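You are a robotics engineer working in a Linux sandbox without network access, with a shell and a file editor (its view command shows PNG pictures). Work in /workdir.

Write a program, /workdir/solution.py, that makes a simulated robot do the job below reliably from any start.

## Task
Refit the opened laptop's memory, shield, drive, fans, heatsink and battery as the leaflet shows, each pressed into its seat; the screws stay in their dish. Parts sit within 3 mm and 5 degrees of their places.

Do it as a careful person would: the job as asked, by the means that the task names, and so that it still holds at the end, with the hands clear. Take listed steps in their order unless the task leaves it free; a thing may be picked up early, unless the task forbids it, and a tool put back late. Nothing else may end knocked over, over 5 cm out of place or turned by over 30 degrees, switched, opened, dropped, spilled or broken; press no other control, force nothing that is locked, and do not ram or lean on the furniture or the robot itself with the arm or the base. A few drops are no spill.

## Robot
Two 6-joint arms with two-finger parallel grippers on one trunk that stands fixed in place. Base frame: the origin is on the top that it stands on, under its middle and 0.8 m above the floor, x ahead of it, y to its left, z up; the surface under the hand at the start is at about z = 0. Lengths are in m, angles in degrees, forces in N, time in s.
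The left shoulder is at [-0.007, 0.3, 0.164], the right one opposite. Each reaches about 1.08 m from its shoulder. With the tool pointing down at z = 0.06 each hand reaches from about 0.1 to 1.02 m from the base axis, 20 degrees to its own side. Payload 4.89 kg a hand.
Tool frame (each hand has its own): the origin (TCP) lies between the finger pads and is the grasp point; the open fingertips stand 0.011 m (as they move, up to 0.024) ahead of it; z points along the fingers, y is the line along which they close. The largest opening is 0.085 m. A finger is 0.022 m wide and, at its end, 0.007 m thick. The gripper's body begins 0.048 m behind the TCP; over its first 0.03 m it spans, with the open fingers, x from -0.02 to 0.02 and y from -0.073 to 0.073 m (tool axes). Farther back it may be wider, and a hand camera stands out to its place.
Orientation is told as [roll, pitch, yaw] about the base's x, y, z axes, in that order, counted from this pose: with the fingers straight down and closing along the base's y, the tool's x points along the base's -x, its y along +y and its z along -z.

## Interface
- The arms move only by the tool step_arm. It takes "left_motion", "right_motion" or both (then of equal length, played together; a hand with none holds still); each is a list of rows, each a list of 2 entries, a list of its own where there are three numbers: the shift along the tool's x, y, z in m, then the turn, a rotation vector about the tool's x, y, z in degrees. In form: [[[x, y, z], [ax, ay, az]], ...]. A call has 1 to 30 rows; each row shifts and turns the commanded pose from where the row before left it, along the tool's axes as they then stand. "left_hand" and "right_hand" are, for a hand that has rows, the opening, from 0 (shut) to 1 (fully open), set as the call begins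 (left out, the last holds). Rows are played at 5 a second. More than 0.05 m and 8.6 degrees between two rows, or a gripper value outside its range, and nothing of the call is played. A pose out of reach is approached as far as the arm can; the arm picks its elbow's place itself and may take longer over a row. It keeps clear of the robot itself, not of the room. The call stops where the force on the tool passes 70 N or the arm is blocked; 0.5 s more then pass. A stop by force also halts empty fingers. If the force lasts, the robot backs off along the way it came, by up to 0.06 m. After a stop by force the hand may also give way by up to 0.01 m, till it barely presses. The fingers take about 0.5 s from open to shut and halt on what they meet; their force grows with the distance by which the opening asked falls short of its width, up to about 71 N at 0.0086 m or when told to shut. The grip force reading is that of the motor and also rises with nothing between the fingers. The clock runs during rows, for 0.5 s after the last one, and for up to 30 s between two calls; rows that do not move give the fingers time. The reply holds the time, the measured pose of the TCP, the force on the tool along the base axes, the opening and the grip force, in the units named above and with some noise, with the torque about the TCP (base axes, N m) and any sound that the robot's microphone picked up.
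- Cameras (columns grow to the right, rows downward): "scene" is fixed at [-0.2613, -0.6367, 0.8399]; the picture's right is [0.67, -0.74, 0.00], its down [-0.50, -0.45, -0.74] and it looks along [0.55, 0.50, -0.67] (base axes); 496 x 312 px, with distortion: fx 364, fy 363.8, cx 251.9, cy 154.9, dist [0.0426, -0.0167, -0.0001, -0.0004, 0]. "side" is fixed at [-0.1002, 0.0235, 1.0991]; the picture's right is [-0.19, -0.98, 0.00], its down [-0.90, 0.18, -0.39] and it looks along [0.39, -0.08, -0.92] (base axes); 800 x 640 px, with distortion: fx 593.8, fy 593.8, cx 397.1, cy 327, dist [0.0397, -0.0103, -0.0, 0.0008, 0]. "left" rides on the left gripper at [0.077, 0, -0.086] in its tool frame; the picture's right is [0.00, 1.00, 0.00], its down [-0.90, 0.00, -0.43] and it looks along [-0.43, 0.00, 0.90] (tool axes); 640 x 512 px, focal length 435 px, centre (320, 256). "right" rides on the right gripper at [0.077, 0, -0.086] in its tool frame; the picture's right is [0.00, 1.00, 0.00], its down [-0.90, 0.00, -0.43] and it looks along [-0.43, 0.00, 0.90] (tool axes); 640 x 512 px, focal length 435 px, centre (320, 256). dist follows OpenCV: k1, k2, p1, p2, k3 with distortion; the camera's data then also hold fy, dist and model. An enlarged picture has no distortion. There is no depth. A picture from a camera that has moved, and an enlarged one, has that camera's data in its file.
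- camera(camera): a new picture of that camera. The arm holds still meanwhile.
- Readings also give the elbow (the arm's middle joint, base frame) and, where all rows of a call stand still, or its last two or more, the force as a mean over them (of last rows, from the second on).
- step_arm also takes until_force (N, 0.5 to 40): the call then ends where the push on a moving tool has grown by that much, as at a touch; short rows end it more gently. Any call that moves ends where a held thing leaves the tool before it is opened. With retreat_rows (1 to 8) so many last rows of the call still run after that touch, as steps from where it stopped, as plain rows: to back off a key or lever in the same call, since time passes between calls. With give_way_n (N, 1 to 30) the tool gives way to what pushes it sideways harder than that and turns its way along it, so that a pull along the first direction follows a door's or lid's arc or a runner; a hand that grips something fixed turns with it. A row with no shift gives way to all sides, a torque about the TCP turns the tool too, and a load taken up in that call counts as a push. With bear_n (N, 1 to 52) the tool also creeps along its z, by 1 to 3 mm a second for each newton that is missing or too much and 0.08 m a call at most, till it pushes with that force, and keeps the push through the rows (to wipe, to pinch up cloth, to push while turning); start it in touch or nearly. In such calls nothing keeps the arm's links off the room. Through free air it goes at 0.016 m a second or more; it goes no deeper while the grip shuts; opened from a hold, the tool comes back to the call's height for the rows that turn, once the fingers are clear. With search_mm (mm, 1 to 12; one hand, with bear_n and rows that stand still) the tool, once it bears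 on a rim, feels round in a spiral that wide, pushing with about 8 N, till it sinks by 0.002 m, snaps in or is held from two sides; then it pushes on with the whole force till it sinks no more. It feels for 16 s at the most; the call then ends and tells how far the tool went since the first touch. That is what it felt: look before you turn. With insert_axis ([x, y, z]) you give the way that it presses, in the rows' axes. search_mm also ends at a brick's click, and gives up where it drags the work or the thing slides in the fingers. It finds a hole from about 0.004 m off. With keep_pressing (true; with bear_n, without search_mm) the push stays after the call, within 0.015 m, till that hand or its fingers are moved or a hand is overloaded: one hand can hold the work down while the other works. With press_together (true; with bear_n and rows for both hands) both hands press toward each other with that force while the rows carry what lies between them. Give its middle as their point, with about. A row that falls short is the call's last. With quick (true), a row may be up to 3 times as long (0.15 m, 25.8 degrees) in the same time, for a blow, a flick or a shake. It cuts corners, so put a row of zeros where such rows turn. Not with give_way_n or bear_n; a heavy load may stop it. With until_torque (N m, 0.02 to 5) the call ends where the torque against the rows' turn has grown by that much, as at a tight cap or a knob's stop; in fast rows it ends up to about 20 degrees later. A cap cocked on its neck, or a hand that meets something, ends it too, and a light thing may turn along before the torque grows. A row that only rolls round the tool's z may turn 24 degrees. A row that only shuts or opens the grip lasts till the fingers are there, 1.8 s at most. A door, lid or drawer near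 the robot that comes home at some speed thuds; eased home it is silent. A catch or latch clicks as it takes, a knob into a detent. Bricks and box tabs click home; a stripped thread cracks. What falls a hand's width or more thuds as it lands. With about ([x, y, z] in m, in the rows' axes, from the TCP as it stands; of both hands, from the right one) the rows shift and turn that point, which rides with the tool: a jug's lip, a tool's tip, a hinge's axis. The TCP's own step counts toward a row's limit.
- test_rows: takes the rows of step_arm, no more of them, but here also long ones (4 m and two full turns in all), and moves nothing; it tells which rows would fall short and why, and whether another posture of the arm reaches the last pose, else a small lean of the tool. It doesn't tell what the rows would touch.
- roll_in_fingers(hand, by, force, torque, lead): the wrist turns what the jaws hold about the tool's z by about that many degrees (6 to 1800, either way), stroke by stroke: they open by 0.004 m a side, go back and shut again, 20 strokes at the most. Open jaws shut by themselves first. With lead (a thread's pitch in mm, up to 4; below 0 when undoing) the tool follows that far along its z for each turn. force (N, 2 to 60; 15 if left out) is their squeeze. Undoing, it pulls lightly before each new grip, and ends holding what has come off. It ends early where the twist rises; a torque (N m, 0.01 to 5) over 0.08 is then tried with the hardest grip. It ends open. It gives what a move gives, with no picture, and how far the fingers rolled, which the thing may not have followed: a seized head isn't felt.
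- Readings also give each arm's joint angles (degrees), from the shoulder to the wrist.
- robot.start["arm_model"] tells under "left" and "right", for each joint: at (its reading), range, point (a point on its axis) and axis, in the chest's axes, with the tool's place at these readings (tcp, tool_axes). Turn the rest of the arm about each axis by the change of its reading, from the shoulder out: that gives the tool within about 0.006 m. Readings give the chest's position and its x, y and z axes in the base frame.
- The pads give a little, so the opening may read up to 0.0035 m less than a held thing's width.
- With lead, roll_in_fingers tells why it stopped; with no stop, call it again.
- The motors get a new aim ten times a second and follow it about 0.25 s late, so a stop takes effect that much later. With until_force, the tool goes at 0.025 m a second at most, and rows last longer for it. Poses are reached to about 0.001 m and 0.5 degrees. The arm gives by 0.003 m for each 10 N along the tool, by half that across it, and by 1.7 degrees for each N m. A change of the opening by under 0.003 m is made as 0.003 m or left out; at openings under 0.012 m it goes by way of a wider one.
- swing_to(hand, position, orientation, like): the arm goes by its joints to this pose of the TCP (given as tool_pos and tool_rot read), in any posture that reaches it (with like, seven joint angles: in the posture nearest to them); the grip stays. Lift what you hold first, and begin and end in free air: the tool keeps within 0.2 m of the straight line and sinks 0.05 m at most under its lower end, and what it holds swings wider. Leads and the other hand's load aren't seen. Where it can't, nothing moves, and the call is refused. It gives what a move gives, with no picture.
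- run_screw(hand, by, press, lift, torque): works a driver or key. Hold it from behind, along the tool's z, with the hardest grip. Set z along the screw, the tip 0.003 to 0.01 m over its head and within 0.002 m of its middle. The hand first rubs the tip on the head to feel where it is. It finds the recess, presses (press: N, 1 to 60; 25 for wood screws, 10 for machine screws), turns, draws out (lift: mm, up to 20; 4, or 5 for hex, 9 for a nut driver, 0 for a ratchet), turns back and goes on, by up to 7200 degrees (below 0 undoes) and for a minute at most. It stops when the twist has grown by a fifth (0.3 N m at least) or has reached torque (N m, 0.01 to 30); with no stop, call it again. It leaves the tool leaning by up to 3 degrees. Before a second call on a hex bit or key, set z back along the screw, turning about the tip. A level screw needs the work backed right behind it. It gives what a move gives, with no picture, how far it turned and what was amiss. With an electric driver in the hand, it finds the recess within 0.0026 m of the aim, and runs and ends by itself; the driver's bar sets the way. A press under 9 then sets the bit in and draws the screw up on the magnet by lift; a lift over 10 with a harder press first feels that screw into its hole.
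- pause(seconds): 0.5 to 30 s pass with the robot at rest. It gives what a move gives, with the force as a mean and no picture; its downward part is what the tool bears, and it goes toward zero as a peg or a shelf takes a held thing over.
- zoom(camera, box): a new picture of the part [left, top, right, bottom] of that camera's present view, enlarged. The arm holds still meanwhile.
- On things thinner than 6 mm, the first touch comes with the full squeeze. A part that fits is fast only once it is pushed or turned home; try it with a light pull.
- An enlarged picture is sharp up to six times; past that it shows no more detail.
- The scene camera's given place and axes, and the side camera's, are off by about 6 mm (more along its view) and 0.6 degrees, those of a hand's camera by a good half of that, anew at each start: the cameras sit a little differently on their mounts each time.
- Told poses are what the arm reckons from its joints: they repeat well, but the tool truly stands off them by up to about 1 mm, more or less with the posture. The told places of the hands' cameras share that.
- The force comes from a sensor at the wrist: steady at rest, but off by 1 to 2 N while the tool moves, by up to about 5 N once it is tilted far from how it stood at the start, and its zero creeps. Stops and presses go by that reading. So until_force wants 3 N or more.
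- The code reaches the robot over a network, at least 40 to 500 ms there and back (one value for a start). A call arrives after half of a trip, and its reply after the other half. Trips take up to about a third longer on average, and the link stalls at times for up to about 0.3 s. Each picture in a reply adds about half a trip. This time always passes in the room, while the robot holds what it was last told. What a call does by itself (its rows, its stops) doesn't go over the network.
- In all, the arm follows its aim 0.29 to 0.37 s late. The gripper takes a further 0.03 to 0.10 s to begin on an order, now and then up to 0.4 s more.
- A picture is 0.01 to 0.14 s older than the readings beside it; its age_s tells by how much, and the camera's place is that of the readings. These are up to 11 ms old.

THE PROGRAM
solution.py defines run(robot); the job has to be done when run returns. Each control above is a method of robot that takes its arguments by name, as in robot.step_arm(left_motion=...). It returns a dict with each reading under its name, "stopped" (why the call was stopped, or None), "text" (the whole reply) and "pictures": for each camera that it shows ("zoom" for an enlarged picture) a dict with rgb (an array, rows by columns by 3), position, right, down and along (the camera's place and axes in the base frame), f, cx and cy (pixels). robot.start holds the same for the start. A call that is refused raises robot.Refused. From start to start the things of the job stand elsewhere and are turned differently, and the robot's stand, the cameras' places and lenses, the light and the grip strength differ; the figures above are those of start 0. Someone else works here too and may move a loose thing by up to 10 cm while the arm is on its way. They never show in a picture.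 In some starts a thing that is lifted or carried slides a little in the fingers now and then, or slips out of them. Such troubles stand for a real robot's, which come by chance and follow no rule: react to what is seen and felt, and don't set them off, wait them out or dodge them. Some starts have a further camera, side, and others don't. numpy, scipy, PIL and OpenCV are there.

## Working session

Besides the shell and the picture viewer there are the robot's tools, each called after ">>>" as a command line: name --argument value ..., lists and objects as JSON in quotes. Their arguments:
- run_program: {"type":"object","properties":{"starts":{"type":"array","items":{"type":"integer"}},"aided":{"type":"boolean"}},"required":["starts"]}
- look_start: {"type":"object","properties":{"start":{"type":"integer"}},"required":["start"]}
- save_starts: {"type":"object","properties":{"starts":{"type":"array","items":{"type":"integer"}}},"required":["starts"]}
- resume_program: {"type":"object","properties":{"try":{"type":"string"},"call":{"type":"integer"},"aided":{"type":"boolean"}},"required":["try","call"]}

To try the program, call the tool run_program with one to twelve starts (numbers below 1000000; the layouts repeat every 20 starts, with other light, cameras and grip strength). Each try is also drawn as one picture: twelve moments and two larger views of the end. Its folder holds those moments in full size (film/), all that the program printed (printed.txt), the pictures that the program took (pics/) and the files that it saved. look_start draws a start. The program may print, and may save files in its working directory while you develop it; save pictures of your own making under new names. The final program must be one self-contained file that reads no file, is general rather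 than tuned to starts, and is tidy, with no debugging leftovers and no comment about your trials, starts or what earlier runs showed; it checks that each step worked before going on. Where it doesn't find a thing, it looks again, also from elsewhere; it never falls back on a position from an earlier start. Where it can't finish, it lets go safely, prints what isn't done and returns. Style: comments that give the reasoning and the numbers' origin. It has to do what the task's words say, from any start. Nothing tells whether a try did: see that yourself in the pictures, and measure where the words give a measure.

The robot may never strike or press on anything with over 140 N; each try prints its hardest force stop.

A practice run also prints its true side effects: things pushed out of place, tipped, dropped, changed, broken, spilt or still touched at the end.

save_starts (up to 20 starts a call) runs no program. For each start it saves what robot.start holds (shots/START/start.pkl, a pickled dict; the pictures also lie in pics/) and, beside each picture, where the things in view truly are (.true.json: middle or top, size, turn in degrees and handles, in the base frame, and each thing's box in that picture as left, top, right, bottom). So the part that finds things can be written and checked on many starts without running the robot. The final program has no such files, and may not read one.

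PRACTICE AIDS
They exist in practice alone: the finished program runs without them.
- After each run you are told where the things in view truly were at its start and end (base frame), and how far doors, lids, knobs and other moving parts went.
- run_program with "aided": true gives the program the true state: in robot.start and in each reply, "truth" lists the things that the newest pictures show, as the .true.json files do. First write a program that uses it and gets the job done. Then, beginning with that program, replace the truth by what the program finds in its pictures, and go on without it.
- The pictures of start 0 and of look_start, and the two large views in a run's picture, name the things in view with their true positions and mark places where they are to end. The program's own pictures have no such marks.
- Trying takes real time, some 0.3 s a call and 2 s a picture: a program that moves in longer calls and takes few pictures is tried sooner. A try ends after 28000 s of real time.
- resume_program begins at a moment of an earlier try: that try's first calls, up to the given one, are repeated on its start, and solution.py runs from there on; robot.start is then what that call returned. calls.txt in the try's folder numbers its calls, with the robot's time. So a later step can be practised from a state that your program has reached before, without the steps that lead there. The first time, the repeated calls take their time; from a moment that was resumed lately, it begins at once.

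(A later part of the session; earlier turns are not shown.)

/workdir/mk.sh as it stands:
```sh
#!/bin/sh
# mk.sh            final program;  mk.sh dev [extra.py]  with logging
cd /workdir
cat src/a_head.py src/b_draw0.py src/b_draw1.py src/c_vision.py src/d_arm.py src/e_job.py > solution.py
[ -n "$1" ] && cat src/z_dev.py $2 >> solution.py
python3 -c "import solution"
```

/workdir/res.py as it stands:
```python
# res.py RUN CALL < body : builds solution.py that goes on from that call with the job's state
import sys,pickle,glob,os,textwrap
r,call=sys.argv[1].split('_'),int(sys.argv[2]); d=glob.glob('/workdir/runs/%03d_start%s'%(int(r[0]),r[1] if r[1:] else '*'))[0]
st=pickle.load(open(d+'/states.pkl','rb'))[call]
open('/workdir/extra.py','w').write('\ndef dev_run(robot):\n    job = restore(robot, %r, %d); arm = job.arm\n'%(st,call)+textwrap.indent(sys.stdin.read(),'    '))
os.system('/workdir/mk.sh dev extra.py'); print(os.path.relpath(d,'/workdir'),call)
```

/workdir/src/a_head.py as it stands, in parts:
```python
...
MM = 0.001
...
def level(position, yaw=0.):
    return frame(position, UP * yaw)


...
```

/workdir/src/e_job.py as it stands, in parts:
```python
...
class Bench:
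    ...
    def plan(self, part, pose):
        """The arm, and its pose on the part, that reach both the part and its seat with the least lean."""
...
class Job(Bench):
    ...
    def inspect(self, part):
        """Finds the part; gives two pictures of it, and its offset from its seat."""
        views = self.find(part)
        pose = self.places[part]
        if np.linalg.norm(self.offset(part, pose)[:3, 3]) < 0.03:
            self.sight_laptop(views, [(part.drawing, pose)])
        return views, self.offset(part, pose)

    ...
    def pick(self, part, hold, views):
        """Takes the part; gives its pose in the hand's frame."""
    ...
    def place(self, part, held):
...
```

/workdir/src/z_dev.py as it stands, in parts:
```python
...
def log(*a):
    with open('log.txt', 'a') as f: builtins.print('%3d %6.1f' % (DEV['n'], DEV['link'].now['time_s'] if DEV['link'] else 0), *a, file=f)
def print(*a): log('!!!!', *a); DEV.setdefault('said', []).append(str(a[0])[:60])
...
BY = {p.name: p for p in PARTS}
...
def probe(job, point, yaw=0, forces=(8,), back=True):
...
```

>>> resume_program --try "runs/035_start12" --call 324

```text
start 12: the program ran to its end; ended at 742 s after 60 calls; force stops 0; side effects: none; picture: runs/040_start12/film.png
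truly, at the start (base frame, m): memory module middle [0.281, 0.48, 0.016], turned -89.0 degrees; memory shield middle [0.216, 0.479, 0.013], turned -89.0 degrees; teal ssd middle [0.251, 0.385, 0.016], turned 1.0 degrees; brown cooling fan middle [0.233, 0.677, 0.018], turned -89.0 degrees; black cooling fan middle [0.239, 0.586, 0.018], turned -89.0 degrees; heatsink middle [0.387, 0.543, 0.016], turned -89.0 degrees; laptop battery middle [0.524, -0.08, 0.005], turned -90.0 degrees; keyboard connector latch middle [0.365, 0.036, 0.012], turned to -0.0 degrees (shut 0.0, open 90.0); touchpad connector latch middle [0.364, 0.074, 0.012], turned to -0.0 degrees (shut 0.0, open 90.0); keyboard ribbon cable middle [0.388, 0.036, 0.009], turned to -0.0 degrees (shut 0.0, open 50.0); touchpad ribbon cable middle [0.388, 0.073, 0.009], turned to -0.0 degrees (shut 0.0, open 50.0); backlight ribbon cable middle [0.376, 0.011, 0.01], turned to -0.0 degrees (shut 0.0, open 50.0); sensor ribbon cable middle [0.377, 0.0, 0.01], turned to -0.0 degrees (shut 0.0, open 50.0); opened laptop middle [0.348, 0.05, 0.012], turned -90.0 degrees; usb board connector latch middle [0.364, -0.029, 0.012], turned to -0.0 degrees (shut 0.0, open 90.0); laptop lid middle [0.349, 0.05, 0.003], turned to -0.0 degrees (shut 0.0, open 135.0)
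truly, at the end (base frame, m): memory shield middle [0.274, 0.081, 0.012], turned -90.0 degrees; teal ssd middle [0.239, 0.046, 0.012], turned -90.0 degrees; brown cooling fan middle [0.321, 0.167, 0.011], turned -90.0 degrees; black cooling fan middle [0.324, -0.058, 0.011], turned -90.0 degrees; heatsink middle [0.312, 0.049, 0.013], turned -90.0 degrees; laptop battery middle [0.524, -0.08, 0.005], turned -90.0 degrees; right fan wheel middle [0.332, -0.065, 0.011], turned to 0.4 degrees (shut 0.0, open 360.0); red antenna lead middle [0.412, -0.153, 0.045], turned to 150.0 degrees (shut 0.0, open 150.0); usb board connector latch middle [0.364, -0.029, 0.012], turned to -0.0 degrees (shut 0.0, open 90.0); steel tweezers middle [0.373, -0.187, 0.005], turned -90.0 degrees; tweezers leg middle [0.363, -0.193, 0.004], turned to -0.0 degrees (shut 0.0, open 3.0); usb board ribbon cable middle [0.381, -0.03, 0.009], turned to 0.0 degrees (shut 0.0, open 50.0); sensor connector latch middle [0.365, 0.0, 0.012], turned to -0.0 degrees (shut 0.0, open 90.0); sensor ribbon cable middle [0.377, 0.0, 0.01], turned to -0.0 degrees (shut 0.0, open 50.0); backlight connector latch middle [0.365, 0.011, 0.012], turned to -0.0 degrees (shut 0.0, open 90.0); backlight ribbon cable middle [0.376, 0.011, 0.01], turned to 0.0 degrees (shut 0.0, open 50.0)
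truly, parts that move: keyboard connector latch turns from 0 (shut) to 90 (open) degrees: -0 at the start, -0 to -0 on the way, -0 at the end; touchpad connector latch turns from 0 (shut) to 90 (open) degrees: -0 at the start, -0 to -0 on the way, -0 at the end; keyboard ribbon cable turns from 0 (shut) to 50 (open) degrees: -0 at the start, -0 to -0 on the way, 0 at the end; touchpad ribbon cable turns from 0 (shut) to 50 (open) degrees: -0 at the start, -0 to -0 on the way, -0 at the end; backlight ribbon cable turns from 0 (shut) to 50 (open) degrees: -0 at the start, -0 to -0 on the way, 0 at the end; sensor ribbon cable turns from 0 (shut) to 50 (open) degrees: -0 at the start, -0 to -0 on the way, -0 at the end; usb board connector latch turns from 0 (shut) to 90 (open) degrees: -0 at the start, -0 to -0 on the way, -0 at the end; laptop lid turns from 0 (shut) to 135 (open) degrees: -0 at the start, -0 to -0 on the way, -0 at the end
real 272 s; 0 troubles;  5 seated
```

```bash
cd /workdir && cut -c1-200 runs/040_start12/log.txt | grep -v "until_force"
```

```text
328  613.1   locate HEATSINK [326, 328] (312.54 48.88 16.42 | 0.76 -0.48 0.02) 0.63 moved (-0.16 0.17 0.44 | 0.23 -0.32 0.09)
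328  613.1   locate LAPTOP [326, 328] (350.68 51.16 -0.03 | -0.03 -0.19 -0.07) 0.90 moved (-0.02 0.14 -0.03 | -0.00 -0.03 -0.00)
328  613.1  INSPECT heatsink left (-0.18 -0.93 2.38 | 0.78 -0.29 0.09)
332  623.6     left {'give_way_n': 2, 'bear_n': 10} tip [325.98  70.9   16.23] [-0.2, 0.0, 90.3] F [-1.9, 1.8, 9.6] w 0.0 52.0 
333  626.1     left {'give_way_n': 2, 'bear_n': 20} tip [326.13  70.96  15.73] [-0.3, 0.1, 90.3] F [-2.8, 0.2, 20.1] w 0.0 51.8 
334  628.5     left {'give_way_n': 2, 'bear_n': 30} tip [326.13  70.98  15.63] [-0.3, -0.2, 90.2] F [-2.4, 0.9, 30.2] w 0.0 51.9 
335  630.9     left {'give_way_n': 2, 'bear_n': 40} tip [326.11  70.98  15.53] [-0.5, -0.2, 90.2] F [-2.5, 1.8, 40.6] w 0.0 51.9 
336  633.3     left {'give_way_n': 2, 'bear_n': 50} tip [326.09  70.93  15.43] [-0.7, -0.3, 90.2] F [-0.4, -1.1, 49.7] w 0.0 52.1 
337  635.8     left {'give_way_n': 2, 'bear_n': 50} tip [326.09  70.93  15.43] [-0.7, -0.3, 90.2] F [-0.4, -0.8, 49.8] w 0.0 51.8 
338  638.1     left {'give_way_n': 2, 'bear_n': 40} tip [326.11  70.97  15.53] [-0.5, -0.4, 90.2] F [-0.4, -2.1, 39.5] w 0.0 51.7 
339  640.6     left {'give_way_n': 2, 'bear_n': 30} tip [326.07  71.01  15.63] [-0.4, -0.5, 90.2] F [-0.2, -0.4, 29.8] w 0.0 51.9 
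340  643.0     left {'give_way_n': 2, 'bear_n': 20} tip [325.98  71.01  15.73] [-0.2, -0.5, 90.2] F [-0.7, -1.5, 19.3] w 0.0 51.4 
341  645.4     left {'give_way_n': 2, 'bear_n': 10} tip [325.88  70.99  16.03] [-0.2, -0.7, 90.3] F [1.5, 0.3, 11.3] w 0.0 51.7 
342  647.8     left {'give_way_n': 2, 'bear_n': 2} tip [324.26  71.43  16.43] [0.1, -0.8, 90.2] F [-0.7, 0.1, 3.4] w 0.0 51.7 
343  649.6 PROBE (-25, 20, 14) ['16.43', '16.23', '15.73', '15.63', '15.53', '15.43', '15.43', '15.53', '15.63', '15.73', '16.03', '16.43'] []
348  659.9   locate HEATSINK [346, 348] (312.47 48.95 15.78 | 0.60 -0.14 -0.13) 0.62 moved (-0.07 0.06 -0.64 | -0.15 0.34 -0.15)
348  659.9   locate LAPTOP [346, 348] (350.44 51.26 -0.08 | -0.02 -0.19 -0.06) 0.89 moved (-0.24 0.10 -0.05 | 0.01 -0.00 0.00)
348  659.9  INSPECT heatsink left (-0.02 -0.95 1.78 | 0.62 0.06 -0.07)
353  671.9     left {'give_way_n': 2, 'bear_n': 10} tip [309.88  11.52  15.33] [-0.2, 0.2, 90.1] F [-0.2, 1.4, 10.5] w 0.0 52.4 
354  674.4     left {'give_way_n': 2, 'bear_n': 20} tip [310.    11.56  15.13] [0.0, 0.1, 90.6] F [0.0, 0.1, 20.6] w 0.0 51.8 
355  676.8     left {'give_way_n': 2, 'bear_n': 30} tip [309.98  11.48  14.93] [-0.2, -0.2, 90.6] F [-0.1, -2.2, 28.3] w 0.0 52.0 
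356  679.2     left {'give_way_n': 2, 'bear_n': 40} tip [310.02  11.55  14.83] [-0.3, -0.6, 90.6] F [-3.2, -0.2, 41.5] w 0.0 52.0 
357  681.6     left {'give_way_n': 2, 'bear_n': 50} tip [310.18  11.59  14.74] [-0.2, -1.4, 90.6] F [0.1, 0.4, 50.5] w 0.0 51.4 
358  684.0     left {'give_way_n': 2, 'bear_n': 50} tip [310.13  11.64  14.75] [-0.8, -2.0, 90.3] F [0.4, -1.5, 50.3] w 0.0 51.6 
359  686.5     left {'give_way_n': 2, 'bear_n': 40} tip [310.05  11.68  14.85] [-0.6, -2.1, 90.3] F [1.3, -0.9, 38.0] w 0.0 51.7 
360  688.9     left {'give_way_n': 2, 'bear_n': 30} tip [309.96  11.68  14.94] [-0.4, -2.1, 90.3] F [0.8, -2.4, 28.0] w 0.0 52.2 
361  691.3     left {'give_way_n': 2, 'bear_n': 20} tip [309.88  11.66  15.05] [-0.2, -2.3, 90.3] F [0.0, -0.2, 21.3] w 0.0 51.9 
362  693.7     left {'give_way_n': 2, 'bear_n': 10} tip [309.99  11.92  15.45] [0.0, -2.2, 90.4] F [-0.7, -2.3, 8.9] w 0.0 51.8 
363  696.1     left {'give_way_n': 2, 'bear_n': 2} tip [309.05  12.85  16.15] [0.1, -2.5, 90.3] F [-1.3, -0.4, 1.1] w 0.0 49.8 
364  698.0 PROBE (-40, -40, 14) ['16.13', '15.33', '15.13', '14.93', '14.83', '14.74', '14.75', '14.85', '14.94', '15.05', '15.45', '16.15'] []
369  708.2   locate HEATSINK [367, 369] (312.52 48.92 16.31 | 0.71 -0.49 -0.03) 0.62 moved (0.06 -0.03 0.54 | 0.11 -0.35 0.10)
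369  708.2   locate LAPTOP [367, 369] (350.69 51.09 -0.18 | 0.00 -0.22 -0.07) 0.90 moved (0.25 -0.16 -0.11 | 0.02 -0.03 -0.01)
369  708.2  INSPECT heatsink left (-0.20 -0.82 2.45 | 0.71 -0.26 0.03)
373  718.1     left {'give_way_n': 2, 'bear_n': 5} tip [331.68 212.1   16.73] [0.0, -0.2, 0.1] F [-1.4, 0.3, 3.5] w 0.0 52.1 
374  720.5     left {'give_way_n': 2, 'bear_n': 5} tip [331.68 212.1   16.63] [0.0, -0.2, 0.1] F [-2.1, 0.6, 6.4] w 0.0 51.4 
375  722.9     left {'give_way_n': 2, 'bear_n': 2} tip [331.68 212.1   16.83] [0.0, -0.2, 0.1] F [-0.5, 0.4, 1.1] w 0.0 51.6 
376  724.8 PROBE (-20, 161, 14) ['16.83', '16.73', '16.63', '16.83'] []
381  735.7     left {'give_way_n': 2, 'bear_n': 5} tip [ 330.9  -109.24   15.53] [-0.1, 0.0, 0.1] F [-1.4, 0.4, 4.3] w 0.0 52.2 
382  738.1     left {'give_way_n': 2, 'bear_n': 5} tip [ 330.9  -109.34   15.43] [-0.1, 0.0, 0.1] F [-1.4, 0.8, 4.5] w 0.0 51.2 
383  740.5     left {'give_way_n': 2, 'bear_n': 2} tip [ 330.84 -109.24   15.83] [-0.1, -0.1, 0.1] F [-1.2, 0.1, 1.7] w 0.0 52.0 
384  742.3 PROBE (-20, -160, 14) ['15.73', '15.53', '15.43', '15.83'] []
```

```bash
cd /workdir && for r in 035_start12 035_start0; do echo == $r; grep "bear_n\|heard\|INSPECT\|>> \|SEATED" runs/$r/log.txt | sed 's/stopped in row.*changed by*//; s/  */ /g' | cut -c1-165 | head -62; done
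```

```text
== 035_start12
 20 52.3 INSPECT memory left (3.72 399.00 4.35 | 0.29 -0.02 1.06)
 20 52.3 >> pick memory
 29 66.9 >> place memory
 49 98.2 INSPECT memory left (0.43 -0.08 1.15 | 0.40 0.07 0.69)
 49 98.2 >> press memory
 55 110.7 left {'bear_n': 25} tip [280.02 80.1 13.73] [0.0, 0.2, 0.8] F [-5.2, 5.4, 26.8] w 0.0 51.4 
 56 113.1 left {'bear_n': 50} tip [279.62 80.4 12.63] [0.0, 0.2, 0.8] F [-10.1, 9.2, 49.7] w 0.0 51.6 ['heard: snap']
 62 122.7 INSPECT memory left (0.14 -0.02 -0.04 | 0.37 0.50 0.66)
 62 122.7 ==== SEATED memory (0.14 -0.02 -0.04 | 0.37 0.50 0.66)
 80 168.7 INSPECT drive right (11.57 337.73 4.34 | 0.32 0.98 91.02)
 80 168.7 >> pick drive
 92 188.1 >> place drive
121 229.7 INSPECT drive right (-0.42 -0.14 1.92 | -0.78 -0.60 -0.02)
121 229.7 >> press drive
129 243.9 right {'until_force': 3.5} tip [238.22 44.46 12.63] [-0.1, 0.2, 0.0] F [-0.1, 0.2, 0.7] w 0.0 51.8 ['heard: snap', 'stopped in row 10 (rig: the force on th
135 254.8 INSPECT drive right (-0.50 0.48 1.34 | -3.94 -0.86 0.15)
135 254.8 ==== SEATED drive (-0.50 0.48 1.34 | -3.94 -0.86 0.15)
149 289.1 INSPECT shield left (-58.94 399.30 0.80 | 0.24 -0.14 1.13)
149 289.1 >> pick shield
158 304.1 >> place shield
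175 331.9 INSPECT shield left (0.16 -0.26 2.17 | 0.44 -0.61 -0.34)
175 331.9 >> press shield
182 345.4 left {'bear_n': 25} tip [276.18 81.04 13.63] [0.1, -0.2, -0.2] F [-4.6, 4.5, 24.4] w 0.0 51.9 ['heard: snap']
188 354.9 INSPECT shield left (0.11 0.04 0.80 | 0.34 -0.59 -0.28)
188 354.9 ==== SEATED shield (0.11 0.04 0.80 | 0.34 -0.59 -0.28)
192 365.2 INSPECT brown fan left (-88.79 510.28 5.85 | -0.26 -0.07 0.99)
192 365.2 >> pick brown fan
201 380.2 >> place brown fan
220 412.1 INSPECT brown fan left (-0.19 1.00 0.95 | -0.35 -0.40 0.82)
220 412.1 >> press brown fan
228 426.3 left {'until_force': 3.5} tip [306.81 170.18 13.93] [0.2, 0.2, 1.9] F [-0.8, 0.9, 0.7] w 0.0 44.3 ['heard: snap', '']
234 435.6 INSPECT brown fan left (-0.28 1.16 -0.39 | -0.76 -0.12 0.93)
234 435.6 ==== SEATED brown fan (-0.28 1.16 -0.39 | -0.76 -0.12 0.93)
238 444.5 INSPECT black fan left (-85.81 643.27 6.61 | -0.57 0.48 1.09)
238 444.5 >> pick black fan
247 459.4 >> place black fan
270 496.6 INSPECT black fan left (0.22 -0.08 0.53 | -0.93 0.35 -0.23)
270 496.6 >> press black fan
275 507.2 left {'until_force': 3.5} tip [305.09 -64.06 13.93] [0.1, -0.2, -1.9] F [-0.4, 0.8, 0.9] w 0.0 49.9 ['heard: snap', '']
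281 516.3 INSPECT black fan left (0.23 -0.47 -0.54 | -0.63 0.62 -0.16)
281 516.3 ==== SEATED black fan (0.23 -0.47 -0.54 | -0.63 0.62 -0.16)
285 527.5 INSPECT heatsink left (74.56 492.71 5.82 | -0.63 0.40 1.10)
285 527.5 >> pick heatsink
294 543.8 >> place heatsink
311 577.9 INSPECT heatsink left (-0.04 -0.62 2.04 | 0.73 -0.30 0.02)
311 577.9 >> press heatsink
317 591.1 left {'bear_n': 25} tip [324.06 49.32 15.93] [0.1, -0.3, 90.7] F [-5.7, 4.1, 25.7] w 0.0 51.6 
318 593.5 left {'bear_n': 50} tip [324.1 49.37 15.73] [0.0, -0.4, 90.7] F [-10.9, 8.3, 49.9] w 0.0 52.4 
324 606.0 INSPECT heatsink left (-0.06 -0.95 1.89 | 0.55 0.00 -0.01)
324 606.0 >> pick heatsink
336 626.8 >> place heatsink
361 665.0 INSPECT heatsink left (-0.02 -0.72 1.96 | 0.74 -0.17 -0.17)
361 665.0 >> press heatsink
366 677.2 left {'bear_n': 25} tip [324.2 48.42 15.53] [0.0, 0.2, 90.3] F [-6.7, 1.1, 24.7] w 0.0 52.3 ['heard: pop']
367 679.6 left {'bear_n': 50} tip [324.34 48.46 15.33] [-0.1, 0.1, 90.3] F [-11.9, 5.2, 49.2] w 0.0 51.2 
373 692.0 INSPECT heatsink left (0.04 -0.93 1.94 | 0.54 -0.03 -0.15)
373 692.0 >> pick heatsink
386 714.4 >> place heatsink
387 716.5 left {} tip [267.53 -39.2 51.24] [0.4, 0.0, 90.3] F [-0.6, 0.1, -0.4] w 0.016 35.7 ['heard: snap']
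393 725.9 left {} tip [267.59 -40.24 19.84] [0.5, -1.1, 90.3] F [-0.5, 1.3, 0.3] w 0.0157 34.5 ['heard: pop']
409 750.4 INSPECT heatsink left (0.22 -0.91 9.06 | -0.70 -2.00 -0.02)
409 750.4 >> press heatsink
== 035_start0
 20 45.9 INSPECT memory left (9.98 389.32 4.38 | -0.07 0.06 -0.13)
 20 45.9 >> pick memory
 31 64.9 >> place memory
 51 100.0 INSPECT memory left (0.06 0.06 1.43 | -0.03 0.11 0.36)
 51 100.0 >> press memory
 60 117.6 left {'bear_n': 25} tip [ 228.76 -270.3 14.03] [0.0, 0.1, 0.2] F [-1.2, 6.0, 25.8] w 0.0 61.1 
 61 120.1 left {'bear_n': 50} tip [ 228.72 -269.62 12.73] [0.2, 0.2, 0.2] F [-5.8, 15.1, 48.4] w 0.0 60.7 ['heard: snap']
 67 130.2 INSPECT memory left (-0.05 0.02 0.22 | -0.29 0.14 0.26)
 67 130.2 ==== SEATED memory (-0.05 0.02 0.22 | -0.29 0.14 0.26)
 71 139.1 INSPECT drive left (15.88 328.30 3.85 | 0.98 0.24 89.92)
 71 139.1 >> pick drive
 80 156.4 >> place drive
110 205.2 INSPECT drive left (-0.37 5.38 9.58 | -1.13 0.02 0.04)
110 205.2 >> slide drive
128 239.5 INSPECT drive left (-0.13 0.00 1.74 | -0.68 0.25 0.93)
128 239.5 >> press drive
137 256.6 left {'bear_n': 25} tip [ 187.45 -302.95 16.53] [-0.1, 0.6, 0.8] F [-1.6, 9.1, 25.6] w 0.0 56.8 
138 259.2 left {'bear_n': 50} tip [ 187.52 -303.01 16.43] [0.0, 0.9, 0.8] F [-4.1, 16.9, 50.6] w 0.0 56.6 
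139 261.5 left {} tip [ 186.98 -303.24 22.63] [-0.1, 0.3, 0.7] F [-0.2, 0.0, -1.0] w 0.0 56.7 ['heard: snap']
144 269.2 INSPECT drive left (-0.23 0.25 0.80 | -2.15 -0.18 0.64)
144 269.2 ==== SEATED drive (-0.23 0.25 0.80 | -2.15 -0.18 0.64)
152 287.4 INSPECT shield left (-52.75 389.21 0.85 | -0.35 -0.09 -0.04)
152 287.4 >> pick shield
165 309.1 >> place shield
186 345.2 INSPECT shield left (0.03 -0.18 1.17 | 0.05 -0.35 0.52)
186 345.2 >> press shield
191 357.6 left {'bear_n': 25} tip [ 223.78 -269.88 13.73] [-0.2, -0.2, 0.6] F [-1.4, 5.4, 23.7] w 0.0 60.3 ['heard: snap']
197 367.9 INSPECT shield left (0.08 0.02 -0.02 | -0.29 -0.66 0.46)
197 367.9 ==== SEATED shield (0.08 0.02 -0.02 | -0.29 -0.66 0.46)
215 419.7 INSPECT brown fan right (-77.98 500.70 6.47 | -0.38 -0.63 -0.10)
215 419.7 >> pick brown fan
225 437.6 >> place brown fan
248 477.6 INSPECT brown fan right (-0.29 1.05 0.81 | -0.06 -0.50 0.91)
248 477.6 >> press brown fan
253 488.5 right {'until_force': 3.5} tip [ 254.31 -180.06 14.13] [0.1, 0.2, 2.3] F [-0.5, 0.7, 1.5] w 0.0 56.6 ['heard: snap', '']
259 498.4 INSPECT brown fan right (-0.32 1.04 -0.08 | -0.43 -0.70 0.92)
259 498.4 ==== SEATED brown fan (-0.32 1.04 -0.08 | -0.43 -0.70 0.92)
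263 509.0 INSPECT black fan right (-77.37 633.77 6.25 | -0.48 -0.03 0.02)
263 509.0 >> pick black fan
272 525.9 >> place black fan
300 588.8 INSPECT black fan left (0.56 -0.16 0.72 | -0.27 0.15 0.30)
300 588.8 >> press black fan
305 600.2 left {'until_force': 3.5} tip [ 253.69 -414.22 14.03] [0.2, -0.2, -1.0] F [0.0, 0.2, 0.1] w 0.0 50.7 ['heard: snap', '']
311 610.1 INSPECT black fan left (0.12 -0.44 -0.34 | -0.29 -0.14 0.35)
311 610.1 ==== SEATED black fan (0.12 -0.44 -0.34 | -0.29 -0.14 0.35)
315 623.1 INSPECT heatsink left (82.86 480.49 3.75 | -0.81 -0.17 -0.08)
315 623.1 >> pick heatsink
324 641.1 >> place heatsink
335 665.4 left {'left_hand': 0.232} tip [ 216.07 -390.2 12.55] [1.5, 0.0, 90.4] F [-0.2, 0.6, -0.8] w 0.02 0.1 ['heard: pop']
336 667.3 left {} tip [ 216.07 -390.1 52.45] [1.5, 0.0, 90.4] F [-0.2, 0.4, -1.6] w 0.02 0.0 ['heard: snap']
```

```bash
cd /workdir && grep -v "  locate" runs/038_start12/log.txt | awk '$1>=291' | sed 's/stopped in row.*changed by*//; s/  */ /g' | cut -c1-170; grep -v "  locate" runs/039_start12/log.txt | awk '$1>=267 && $1<=294' | sed 's/stopped in row.*changed by*//; s/  */ /g' | cut -c1-170
```

```text
291 535.8 INSPECT heatsink left (74.12 492.57 5.30 | -0.77 0.35 1.15)
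291 535.8 >> pick heatsink
297 548.9 left {'until_force': 3.5} tip [345.3 453.34 14.87] [0.0, -0.1, 91.6] F [-0.6, 0.4, 0.6] w 0.0248 0.0 
298 550.5 left {'left_hand': 0.118} tip [345.16 453.2 14.54] [0.1, 0.0, 91.6] F [-0.4, 0.4, 0.6] w 0.016 41.4 
301 554.1 >> place heatsink
304 563.0 offset heatsink (0.42 1.30 36.79 | -0.46 -0.00 0.17) held (88.85 -46.24 -19.70 | -0.63 1.39 -90.65)
305 566.8 left {'until_force': 3.5} tip [267.71 -37.63 27.34] [-0.5, -1.1, 90.7] F [0.0, -0.2, -1.5] w 0.0157 41.3 ['']
306 566.8 offset heatsink (0.13 1.19 19.82 | -0.42 -0.13 0.19) held (88.49 -45.80 -19.78 | -0.86 1.56 -90.62)
307 570.2 left {'until_force': 3.5} tip [268.18 -36.75 17.34] [-0.2, -1.3, 90.7] F [-1.6, -0.3, 0.5] w 0.0157 41.4 
310 572.7 offset heatsink (-0.20 -0.16 9.23 | -0.20 0.34 0.23) held (88.37 -45.71 -19.76 | -0.85 1.65 -90.59)
311 575.9 left {'until_force': 3.5} tip [267.84 -39.11 12.64] [-0.1, -1.4, 90.7] F [-0.4, 0.1, 1.5] w 0.0157 41.5 ['']
312 575.9 offset heatsink (-0.13 -0.35 5.48 | -0.13 0.28 0.23) held (88.50 -45.70 -19.83 | -0.85 1.55 -90.60)
313 579.0 left {'until_force': 3.5} tip [267.84 -39.11 12.64] [-0.1, -1.4, 90.7] F [-0.6, 0.0, 1.6] w 0.0157 42.2 ['']
314 579.0 offset heatsink (-0.24 -0.35 5.66 | 0.14 0.24 0.29) held (88.56 -45.57 -19.68 | -0.68 1.30 -90.54)
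314 579.0 WAY (0, -1)
315 582.6 left {'until_force': 3} tip [267.44 -40.41 12.84] [-0.1, -1.4, 90.7] F [-0.6, 0.3, 1.2] w 0.0157 41.4 ['']
316 582.6 offset heatsink (-0.50 -1.60 5.68 | -0.06 0.32 0.26) held (88.56 -45.49 -19.67 | -0.79 1.53 -90.58)
317 585.4 WAY (0, 1)
318 587.1 left {'until_force': 3} tip [267.24 -39.01 12.74] [-0.1, -1.4, 90.7] F [-0.8, -0.4, 0.8] w 0.0157 41.8 ['']
319 587.1 offset heatsink (-0.39 -0.24 5.66 | -0.11 0.31 0.21) held (88.55 -45.77 -19.72 | -0.84 1.53 -90.63)
320 589.7 WAY (1, 0)
321 591.7 left {'until_force': 3} tip [270.04 -39.81 12.74] [-0.1, -1.4, 90.7] F [-0.6, 0.6, -1.6] w 0.0157 42.2 ['']
322 591.7 offset heatsink (2.16 -0.91 5.47 | -0.13 0.34 0.27) held (88.82 -45.41 -19.71 | -0.83 1.58 -90.55)
325 596.8 WAY (-1, 0)
326 599.4 left {'until_force': 3} tip [264.39 -38.21 12.74] [0.0, -1.4, 91.4] F [-0.5, 0.4, 0.0] w 0.016 41.6 
327 599.4 offset heatsink (-4.22 0.89 5.49 | -0.08 0.43 0.75) held (88.27 -46.00 -19.73 | -0.81 1.53 -90.77)
330 604.9 left {'until_force': 3.5} tip [267.59 -39.12 12.74] [0.0, -1.6, 90.9] F [-1.3, 0.6, 0.6] w 0.0157 42.2 ['']
331 604.9 offset heatsink (-0.73 -0.18 5.82 | 0.15 0.49 0.41) held (88.51 -45.60 -19.78 | -0.74 1.55 -90.65)
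332 607.7 left {'left_hand': 0.232} tip [267.49 -39.13 12.96] [0.0, -1.6, 90.9] F [-1.3, 0.5, 0.7] w 0.02 0.0 
338 619.6 INSPECT heatsink left (0.17 -0.08 1.32 | 0.40 0.31 0.21)
338 619.6 >> press heatsink
341 627.6 left {'until_force': 3.5} tip [325.76 49.27 20.33] [0.1, 0.3, 91.1] F [-1.4, 0.5, 0.6] w 0.0 35.9 
346 634.7 left {'until_force': 3.5} tip [325.4 50.78 16.33] [0.0, -0.2, 90.6] F [-1.1, 0.2, 1.8] w 0.0 51.6 ['']
347 637.1 left {'give_way_n': 2, 'bear_n': 25} tip [325.67 50.7 15.13] [-0.4, 0.0, 90.6] F [-1.4, 0.2, 26.6] w 0.0 52.1 
348 639.5 left {'give_way_n': 2, 'bear_n': 50} tip [325.67 50.64 14.93] [-0.4, -0.1, 90.6] F [-1.3, 0.2, 49.7] w 0.0 52.1 
354 652.0 INSPECT heatsink left (-0.09 0.09 1.36 | 0.42 0.19 0.19)
356 657.6 left {'until_force': 3.5} tip [330.17 213.48 19.03] [0.2, 0.3, 0.0] F [-0.9, -0.4, 1.0] w 0.0 49.5 
359 662.2 left {'until_force': 3.5} tip [331.28 212.34 16.53] [0.1, -0.2, 0.0] F [-0.7, -0.3, 0.8] w 0.0 51.9 ['']
360 664.7 left {'bear_n': 6} tip [331.54 212.34 15.63] [0.1, -0.1, 0.0] F [-1.8, 0.4, 6.3] w 0.0 51.9 
361 666.5 PROBE (-20, 161, 14) ['16.53', '15.63'] []
363 671.5 left {'until_force': 3.5} tip [ 329.48 -107.86 20.13] [0.1, -0.2, 0.0] F [-0.8, 0.2, 0.5] w 0.0 50.2 
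367 677.5 left {'until_force': 3.5} tip [ 330.38 -109.06 16.03] [0.1, -0.2, 0.0] F [-1.2, 0.6, 2.2] w 0.0 51.9 ['']
368 679.9 left {'bear_n': 6} tip [ 330.58 -108.96 15.63] [0.1, -0.2, 0.0] F [-1.4, 1.6, 6.1] w 0.0 51.6 
369 681.7 PROBE (-20, -160, 14) ['16.03', '15.63'] []
267 505.1 INSPECT heatsink left (-5.19 1.02 1.84 | 0.74 1.26 0.26)
267 505.1 >> pick heatsink
273 518.1 left {'until_force': 3.5} tip [262.5 -38.78 12.57] [0.0, 0.2, 90.6] F [-0.9, 0.5, 2.5] w 0.0248 0.3 
274 519.7 left {'left_hand': 0.118} tip [262.3 -38.93 12.34] [0.0, 0.3, 90.7] F [-0.4, 0.1, 4.3] w 0.016 40.7 
277 523.2 >> place heatsink
280 526.7 offset heatsink (0.35 -0.08 37.43 | -0.27 -0.16 0.00) held (88.50 -45.49 -20.03 | 1.26 0.53 -90.34)
281 530.8 left {'until_force': 3.5} tip [266.09 -40.24 19.65] [-1.4, 0.8, 90.2] F [-0.8, 0.2, 0.0] w 0.016 41.0 
284 533.2 offset heatsink (0.12 0.32 10.28 | -0.36 -0.01 -0.12) held (89.05 -45.44 -19.93 | 1.34 0.74 -90.41)
285 536.3 left {'until_force': 3.5} tip [266.84 -39.85 12.75] [-1.5, 0.6, 90.2] F [0.0, 0.3, 1.3] w 0.016 41.3 ['']
286 536.3 offset heatsink (0.52 0.22 3.67 | -0.25 0.29 -0.07) held (88.91 -45.39 -19.74 | 1.60 1.15 -90.38)
287 539.4 left {'until_force': 3.5} tip [266.74 -39.85 12.75] [-1.5, 0.6, 90.2] F [0.2, 0.3, 1.8] w 0.016 41.6 ['']
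288 541.0 left {'left_hand': 0.235} tip [266.33 -39.55 12.96] [-1.5, 0.6, 90.2] F [-0.7, 0.4, 0.7] w 0.02 0.1 
294 552.7 INSPECT heatsink left (-0.15 -0.97 1.41 | 0.59 -0.30 -0.21)
```

```bash
cd /workdir && python3 res.py 35_12 188 <<'EOF'
part = BY['heatsink']; seat0 = part.seat.copy()
job.places[part] = job.laptop @ part.seat @ level(np.multiply((74.6,492.7,5), MM), 1)
part.release = 0.004
for dx, dy in ((-0.15,-0.45),(-0.15,-0.45)):
    part.seat = seat0 @ level((dx*MM, dy*MM, 0)); log('PROBE at', dx, dy)
    views, off = job.inspect(part); hold = job.plan(part, job.places[part])[1]
    job.place(part, job.pick(part, hold, views))
    part.seat = seat0; job.inspect(part)
    for pt,yaw in [((-20,161,14),0),((-20,-160,14),0)]: probe(job,pt,yaw,(5,))
    for pt in [(-25,0,14),(-30,33,14),(-56,-45,14)]:
        if job.link.sounds[-1:] != ['snap']: probe(job,pt,90,(10,22,36,52))
    if job.link.sounds[-1:] == ['snap']: break
for i in range(2): job.inspect(part)
for pt,yaw in [((-20,161,14),0),((-20,-160,14),0),((-25,0,14),90),((-82,-110,15),90),((-82,120,14),90)]: probe(job,pt,yaw,(5,))
job.inspect(part)
EOF
```

```text
runs/035_start12 188
```

>>> resume_program --try "runs/035_start12" --call 188

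```text
start 12: the program ran to its end; ended at 875 s after 257 calls; force stops 0; side effects: none; picture: runs/041_start12/film.png
truly, at the start (base frame, m): memory module middle [0.281, 0.48, 0.016], turned -89.0 degrees; memory shield middle [0.216, 0.479, 0.013], turned -89.0 degrees; teal ssd middle [0.251, 0.385, 0.016], turned 1.0 degrees; brown cooling fan middle [0.233, 0.677, 0.018], turned -89.0 degrees; black cooling fan middle [0.239, 0.586, 0.018], turned -89.0 degrees; heatsink middle [0.387, 0.543, 0.016], turned -89.0 degrees; laptop battery middle [0.524, -0.08, 0.005], turned -90.0 degrees; keyboard connector latch middle [0.365, 0.036, 0.012], turned to -0.0 degrees (shut 0.0, open 90.0); touchpad connector latch middle [0.364, 0.074, 0.012], turned to -0.0 degrees (shut 0.0, open 90.0); keyboard ribbon cable middle [0.388, 0.036, 0.009], turned to -0.0 degrees (shut 0.0, open 50.0); touchpad ribbon cable middle [0.388, 0.073, 0.009], turned to -0.0 degrees (shut 0.0, open 50.0); backlight ribbon cable middle [0.376, 0.011, 0.01], turned to -0.0 degrees (shut 0.0, open 50.0); sensor ribbon cable middle [0.377, 0.0, 0.01], turned to -0.0 degrees (shut 0.0, open 50.0); opened laptop middle [0.348, 0.05, 0.012], turned -90.0 degrees; usb board connector latch middle [0.364, -0.029, 0.012], turned to -0.0 degrees (shut 0.0, open 90.0); laptop lid middle [0.349, 0.05, 0.003], turned to -0.0 degrees (shut 0.0, open 135.0)
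truly, at the end (base frame, m): memory shield middle [0.275, 0.081, 0.012], turned -90.0 degrees; teal ssd middle [0.239, 0.046, 0.012], turned -90.0 degrees; brown cooling fan middle [0.233, 0.677, 0.018], turned -89.0 degrees; black cooling fan middle [0.239, 0.586, 0.018], turned -89.0 degrees; heatsink middle [0.312, 0.049, 0.014], turned -91.0 degrees; laptop battery middle [0.524, -0.08, 0.005], turned -90.0 degrees; touchpad connector latch middle [0.364, 0.074, 0.012], turned to -0.0 degrees (shut 0.0, open 90.0); keyboard connector latch middle [0.365, 0.036, 0.012], turned to -0.0 degrees (shut 0.0, open 90.0); touchpad ribbon cable middle [0.388, 0.074, 0.009], turned to -0.0 degrees (shut 0.0, open 50.0); opened laptop middle [0.348, 0.05, 0.012], turned -90.0 degrees; keyboard ribbon cable middle [0.388, 0.036, 0.009], turned to 0.0 degrees (shut 0.0, open 50.0); audio board connector latch middle [0.364, 0.132, 0.012], turned to -0.0 degrees (shut 0.0, open 90.0); laptop lid middle [0.349, 0.05, 0.003], turned to -0.0 degrees (shut 0.0, open 135.0); backlight connector latch middle [0.365, 0.011, 0.012], turned to -0.0 degrees (shut 0.0, open 90.0); audio board ribbon cable middle [0.375, 0.133, 0.01], turned to -0.0 degrees (shut 0.0, open 50.0); backlight ribbon cable middle [0.376, 0.011, 0.01], turned to 0.0 degrees (shut 0.0, open 50.0)
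truly, parts that move: keyboard connector latch turns from 0 (shut) to 90 (open) degrees: -0 at the start, -0 to -0 on the way, -0 at the end; touchpad connector latch turns from 0 (shut) to 90 (open) degrees: -0 at the start, -0 to -0 on the way, -0 at the end; keyboard ribbon cable turns from 0 (shut) to 50 (open) degrees: -0 at the start, -0 to -0 on the way, 0 at the end; touchpad ribbon cable turns from 0 (shut) to 50 (open) degrees: -0 at the start, -0 to -0 on the way, -0 at the end; backlight ribbon cable turns from 0 (shut) to 50 (open) degrees: -0 at the start, -0 to -0 on the way, 0 at the end; sensor ribbon cable turns from 0 (shut) to 50 (open) degrees: -0 at the start, -0 to -0 on the way, -0 at the end; usb board connector latch turns from 0 (shut) to 90 (open) degrees: -0 at the start, -0 to -0 on the way, -0 at the end; laptop lid turns from 0 (shut) to 135 (open) degrees: -0 at the start, -0 to -0 on the way, -0 at the end
real 785 s; 0 troubles;  3 seated
```

```bash
cd /workdir && grep "PROBE\|INSPECT\|heard\|!!!!\|offset" runs/041_start12/log.txt | sed 's/stopped in row.*changed by*//; s/  */ /g' | cut -c1-190
```

```text
188 355.1 PROBE at -0.15 -0.45
192 362.9 INSPECT heatsink left (75.29 493.37 4.11 | -0.75 0.27 1.03)
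204 388.5 offset heatsink (-2.17 0.71 37.93 | -0.11 -0.31 -0.06) held (89.01 -45.91 -20.96 | -1.39 0.18 -90.59)
211 398.6 offset heatsink (0.53 -0.78 14.04 | -0.31 -0.40 -0.11) held (88.78 -45.69 -21.07 | -1.60 0.13 -90.61)
216 404.8 offset heatsink (0.77 0.88 13.69 | 0.00 -0.03 -0.13) held (88.51 -45.71 -21.17 | -1.75 0.10 -90.66)
219 408.7 offset heatsink (0.54 -0.45 13.91 | -0.18 -0.00 -0.17) held (88.82 -45.92 -21.21 | -1.86 0.27 -90.68)
221 411.4 offset heatsink (0.50 -0.68 7.25 | -0.21 -0.09 -0.13) held (88.79 -45.85 -21.33 | -1.95 0.23 -90.63)
224 415.2 offset heatsink (0.65 0.15 6.25 | -0.35 -0.07 -0.15) held (88.56 -45.93 -21.40 | -2.04 0.36 -90.65)
228 420.4 offset heatsink (0.41 -0.24 7.10 | 0.01 -0.18 -0.11) held (88.44 -45.83 -21.50 | -2.09 0.39 -90.60)
236 437.4 INSPECT heatsink left (0.51 -0.60 1.80 | 0.50 0.37 -1.31)
243 453.5 PROBE (-20, 161, 14) ['17.23', '17.13', '17.03', '17.03'] []
252 471.9 PROBE (-20, -160, 14) ['16.43', '16.13', '16.13', '16.23'] []
266 504.6 PROBE (-25, 0, 14) ['16.83', '16.63', '16.53', '16.43', '16.33', '16.33', '16.43', '16.53', '16.63', '16.83'] []
280 534.5 PROBE (-30, 33, 14) ['17.03', '16.83', '16.73', '16.53', '16.23', '16.13', '16.23', '16.33', '16.43', '16.93'] []
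296 567.4 PROBE (-56, -45, 14) ['16.53', '16.43', '16.33', '16.23', '16.13', '16.13', '16.23', '16.33', '16.43', '16.33'] []
296 567.4 PROBE at -0.15 -0.45
301 577.7 INSPECT heatsink left (0.26 -0.21 1.83 | 0.29 -0.54 -1.34)
314 599.3 offset heatsink (0.34 -0.43 37.84 | -0.36 -0.35 -0.16) held (89.03 -45.77 -20.90 | -0.92 -0.92 -90.55)
317 604.4 offset heatsink (0.15 -0.62 13.80 | -0.11 0.09 -0.23) held (88.93 -45.71 -20.97 | -1.04 -0.85 -90.61)
322 610.8 offset heatsink (0.04 0.06 6.98 | -0.03 0.11 -0.21) held (88.65 -45.82 -21.07 | -1.10 -0.88 -90.60)
330 627.1 INSPECT heatsink left (-0.04 -0.78 2.11 | 0.23 -0.46 -0.51)
340 647.2 PROBE (-20, 161, 14) ['16.93', '16.73', '16.63', '16.73'] []
349 666.1 PROBE (-20, -160, 14) ['16.23', '16.13', '16.03', '16.23'] []
363 698.9 PROBE (-25, 0, 14) ['16.73', '16.63', '16.43', '16.33', '16.23', '16.23', '16.33', '16.43', '16.63', '16.73'] []
376 728.1 PROBE (-30, 33, 14) ['16.83', '16.63', '16.53', '16.33', '16.33', '16.33', '16.43', '16.63', '16.73', '16.63'] []
389 757.0 PROBE (-56, -45, 14) ['16.83', '16.73', '16.63', '16.53', '16.43', '16.43', '16.53', '16.63', '16.73', '16.63'] []
394 767.1 INSPECT heatsink left (0.03 -0.81 1.65 | 0.27 -0.25 -0.78)
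398 775.3 INSPECT heatsink left (-0.03 -0.83 1.70 | 0.27 -0.39 -0.76)
406 792.8 PROBE (-20, 161, 14) ['16.83', '16.73', '16.73', '16.83'] []
414 810.6 PROBE (-20, -160, 14) ['16.33', '16.23', '16.23', '16.23'] []
425 832.7 PROBE (-25, 0, 14) ['16.83', '16.73', '16.73', '16.83'] []
432 848.0 PROBE (-82, -110, 15) ['16.73', '16.63', '16.63', '16.73'] []
440 864.6 PROBE (-82, 120, 14) ['16.33', '16.23', '16.23', '16.33'] []
445 874.9 INSPECT heatsink left (0.13 -0.86 1.75 | 0.29 -0.36 -0.90)
```

```bash
cd /workdir && ls runs/036_start12 runs/041_start12 && python3 -c "
import cv2
for f in ['runs/041_start12/film.png']: print(cv2.imread(f).shape)
from mont import *
" 2>&1 | tail -3; cat mont.py | head -20
```

```text
runs/036_start12:
calls.txt
film
film.png
log.txt
pics
printed.txt
shots.pkl
solution.py
states.pkl
z_a.png
z_b.png
z_d.png
z_e.png
z_f.png
z_g.png
z_h.png
z_i.png

runs/041_start12:
calls.txt
film
film.png
log.txt
pics
printed.txt
shots.pkl
solution.py
states.pkl
(1000, 1280, 3)
import sys,cv2,numpy as np
def mont(files,out,cols,w=None,labels=None):
    ims=[cv2.imread(f) if isinstance(f,str) else f for f in files]
    if w: ims=[cv2.resize(i,(w,int(i.shape[0]*w/i.shape[1])),interpolation=cv2.INTER_AREA if w<i.shape[1] else cv2.INTER_CUBIC) for i in ims]
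    H=max(i.shape[0] for i in ims);W=max(i.shape[1] for i in ims)
    rows=(len(ims)+cols-1)//cols
    M=np.zeros((rows*H,cols*W,3),np.uint8)
    for k,i in enumerate(ims):
        if i.ndim==2: i=cv2.cvtColor(i,cv2.COLOR_GRAY2BGR)
        i=i.copy()
        if labels: cv2.putText(i,str(labels[k]),(4,16),0,0.55,(0,255,255),2)
        M[k//cols*H:k//cols*H+i.shape[0],k%cols*W:k%cols*W+i.shape[1]]=i
    cv2.imwrite(out,M)
if __name__=='__main__':
    mont(sys.argv[4:],sys.argv[1],int(sys.argv[2]),int(sys.argv[3]) or None,[f.split('/')[-1][:-4] for f in sys.argv[4:]])
```

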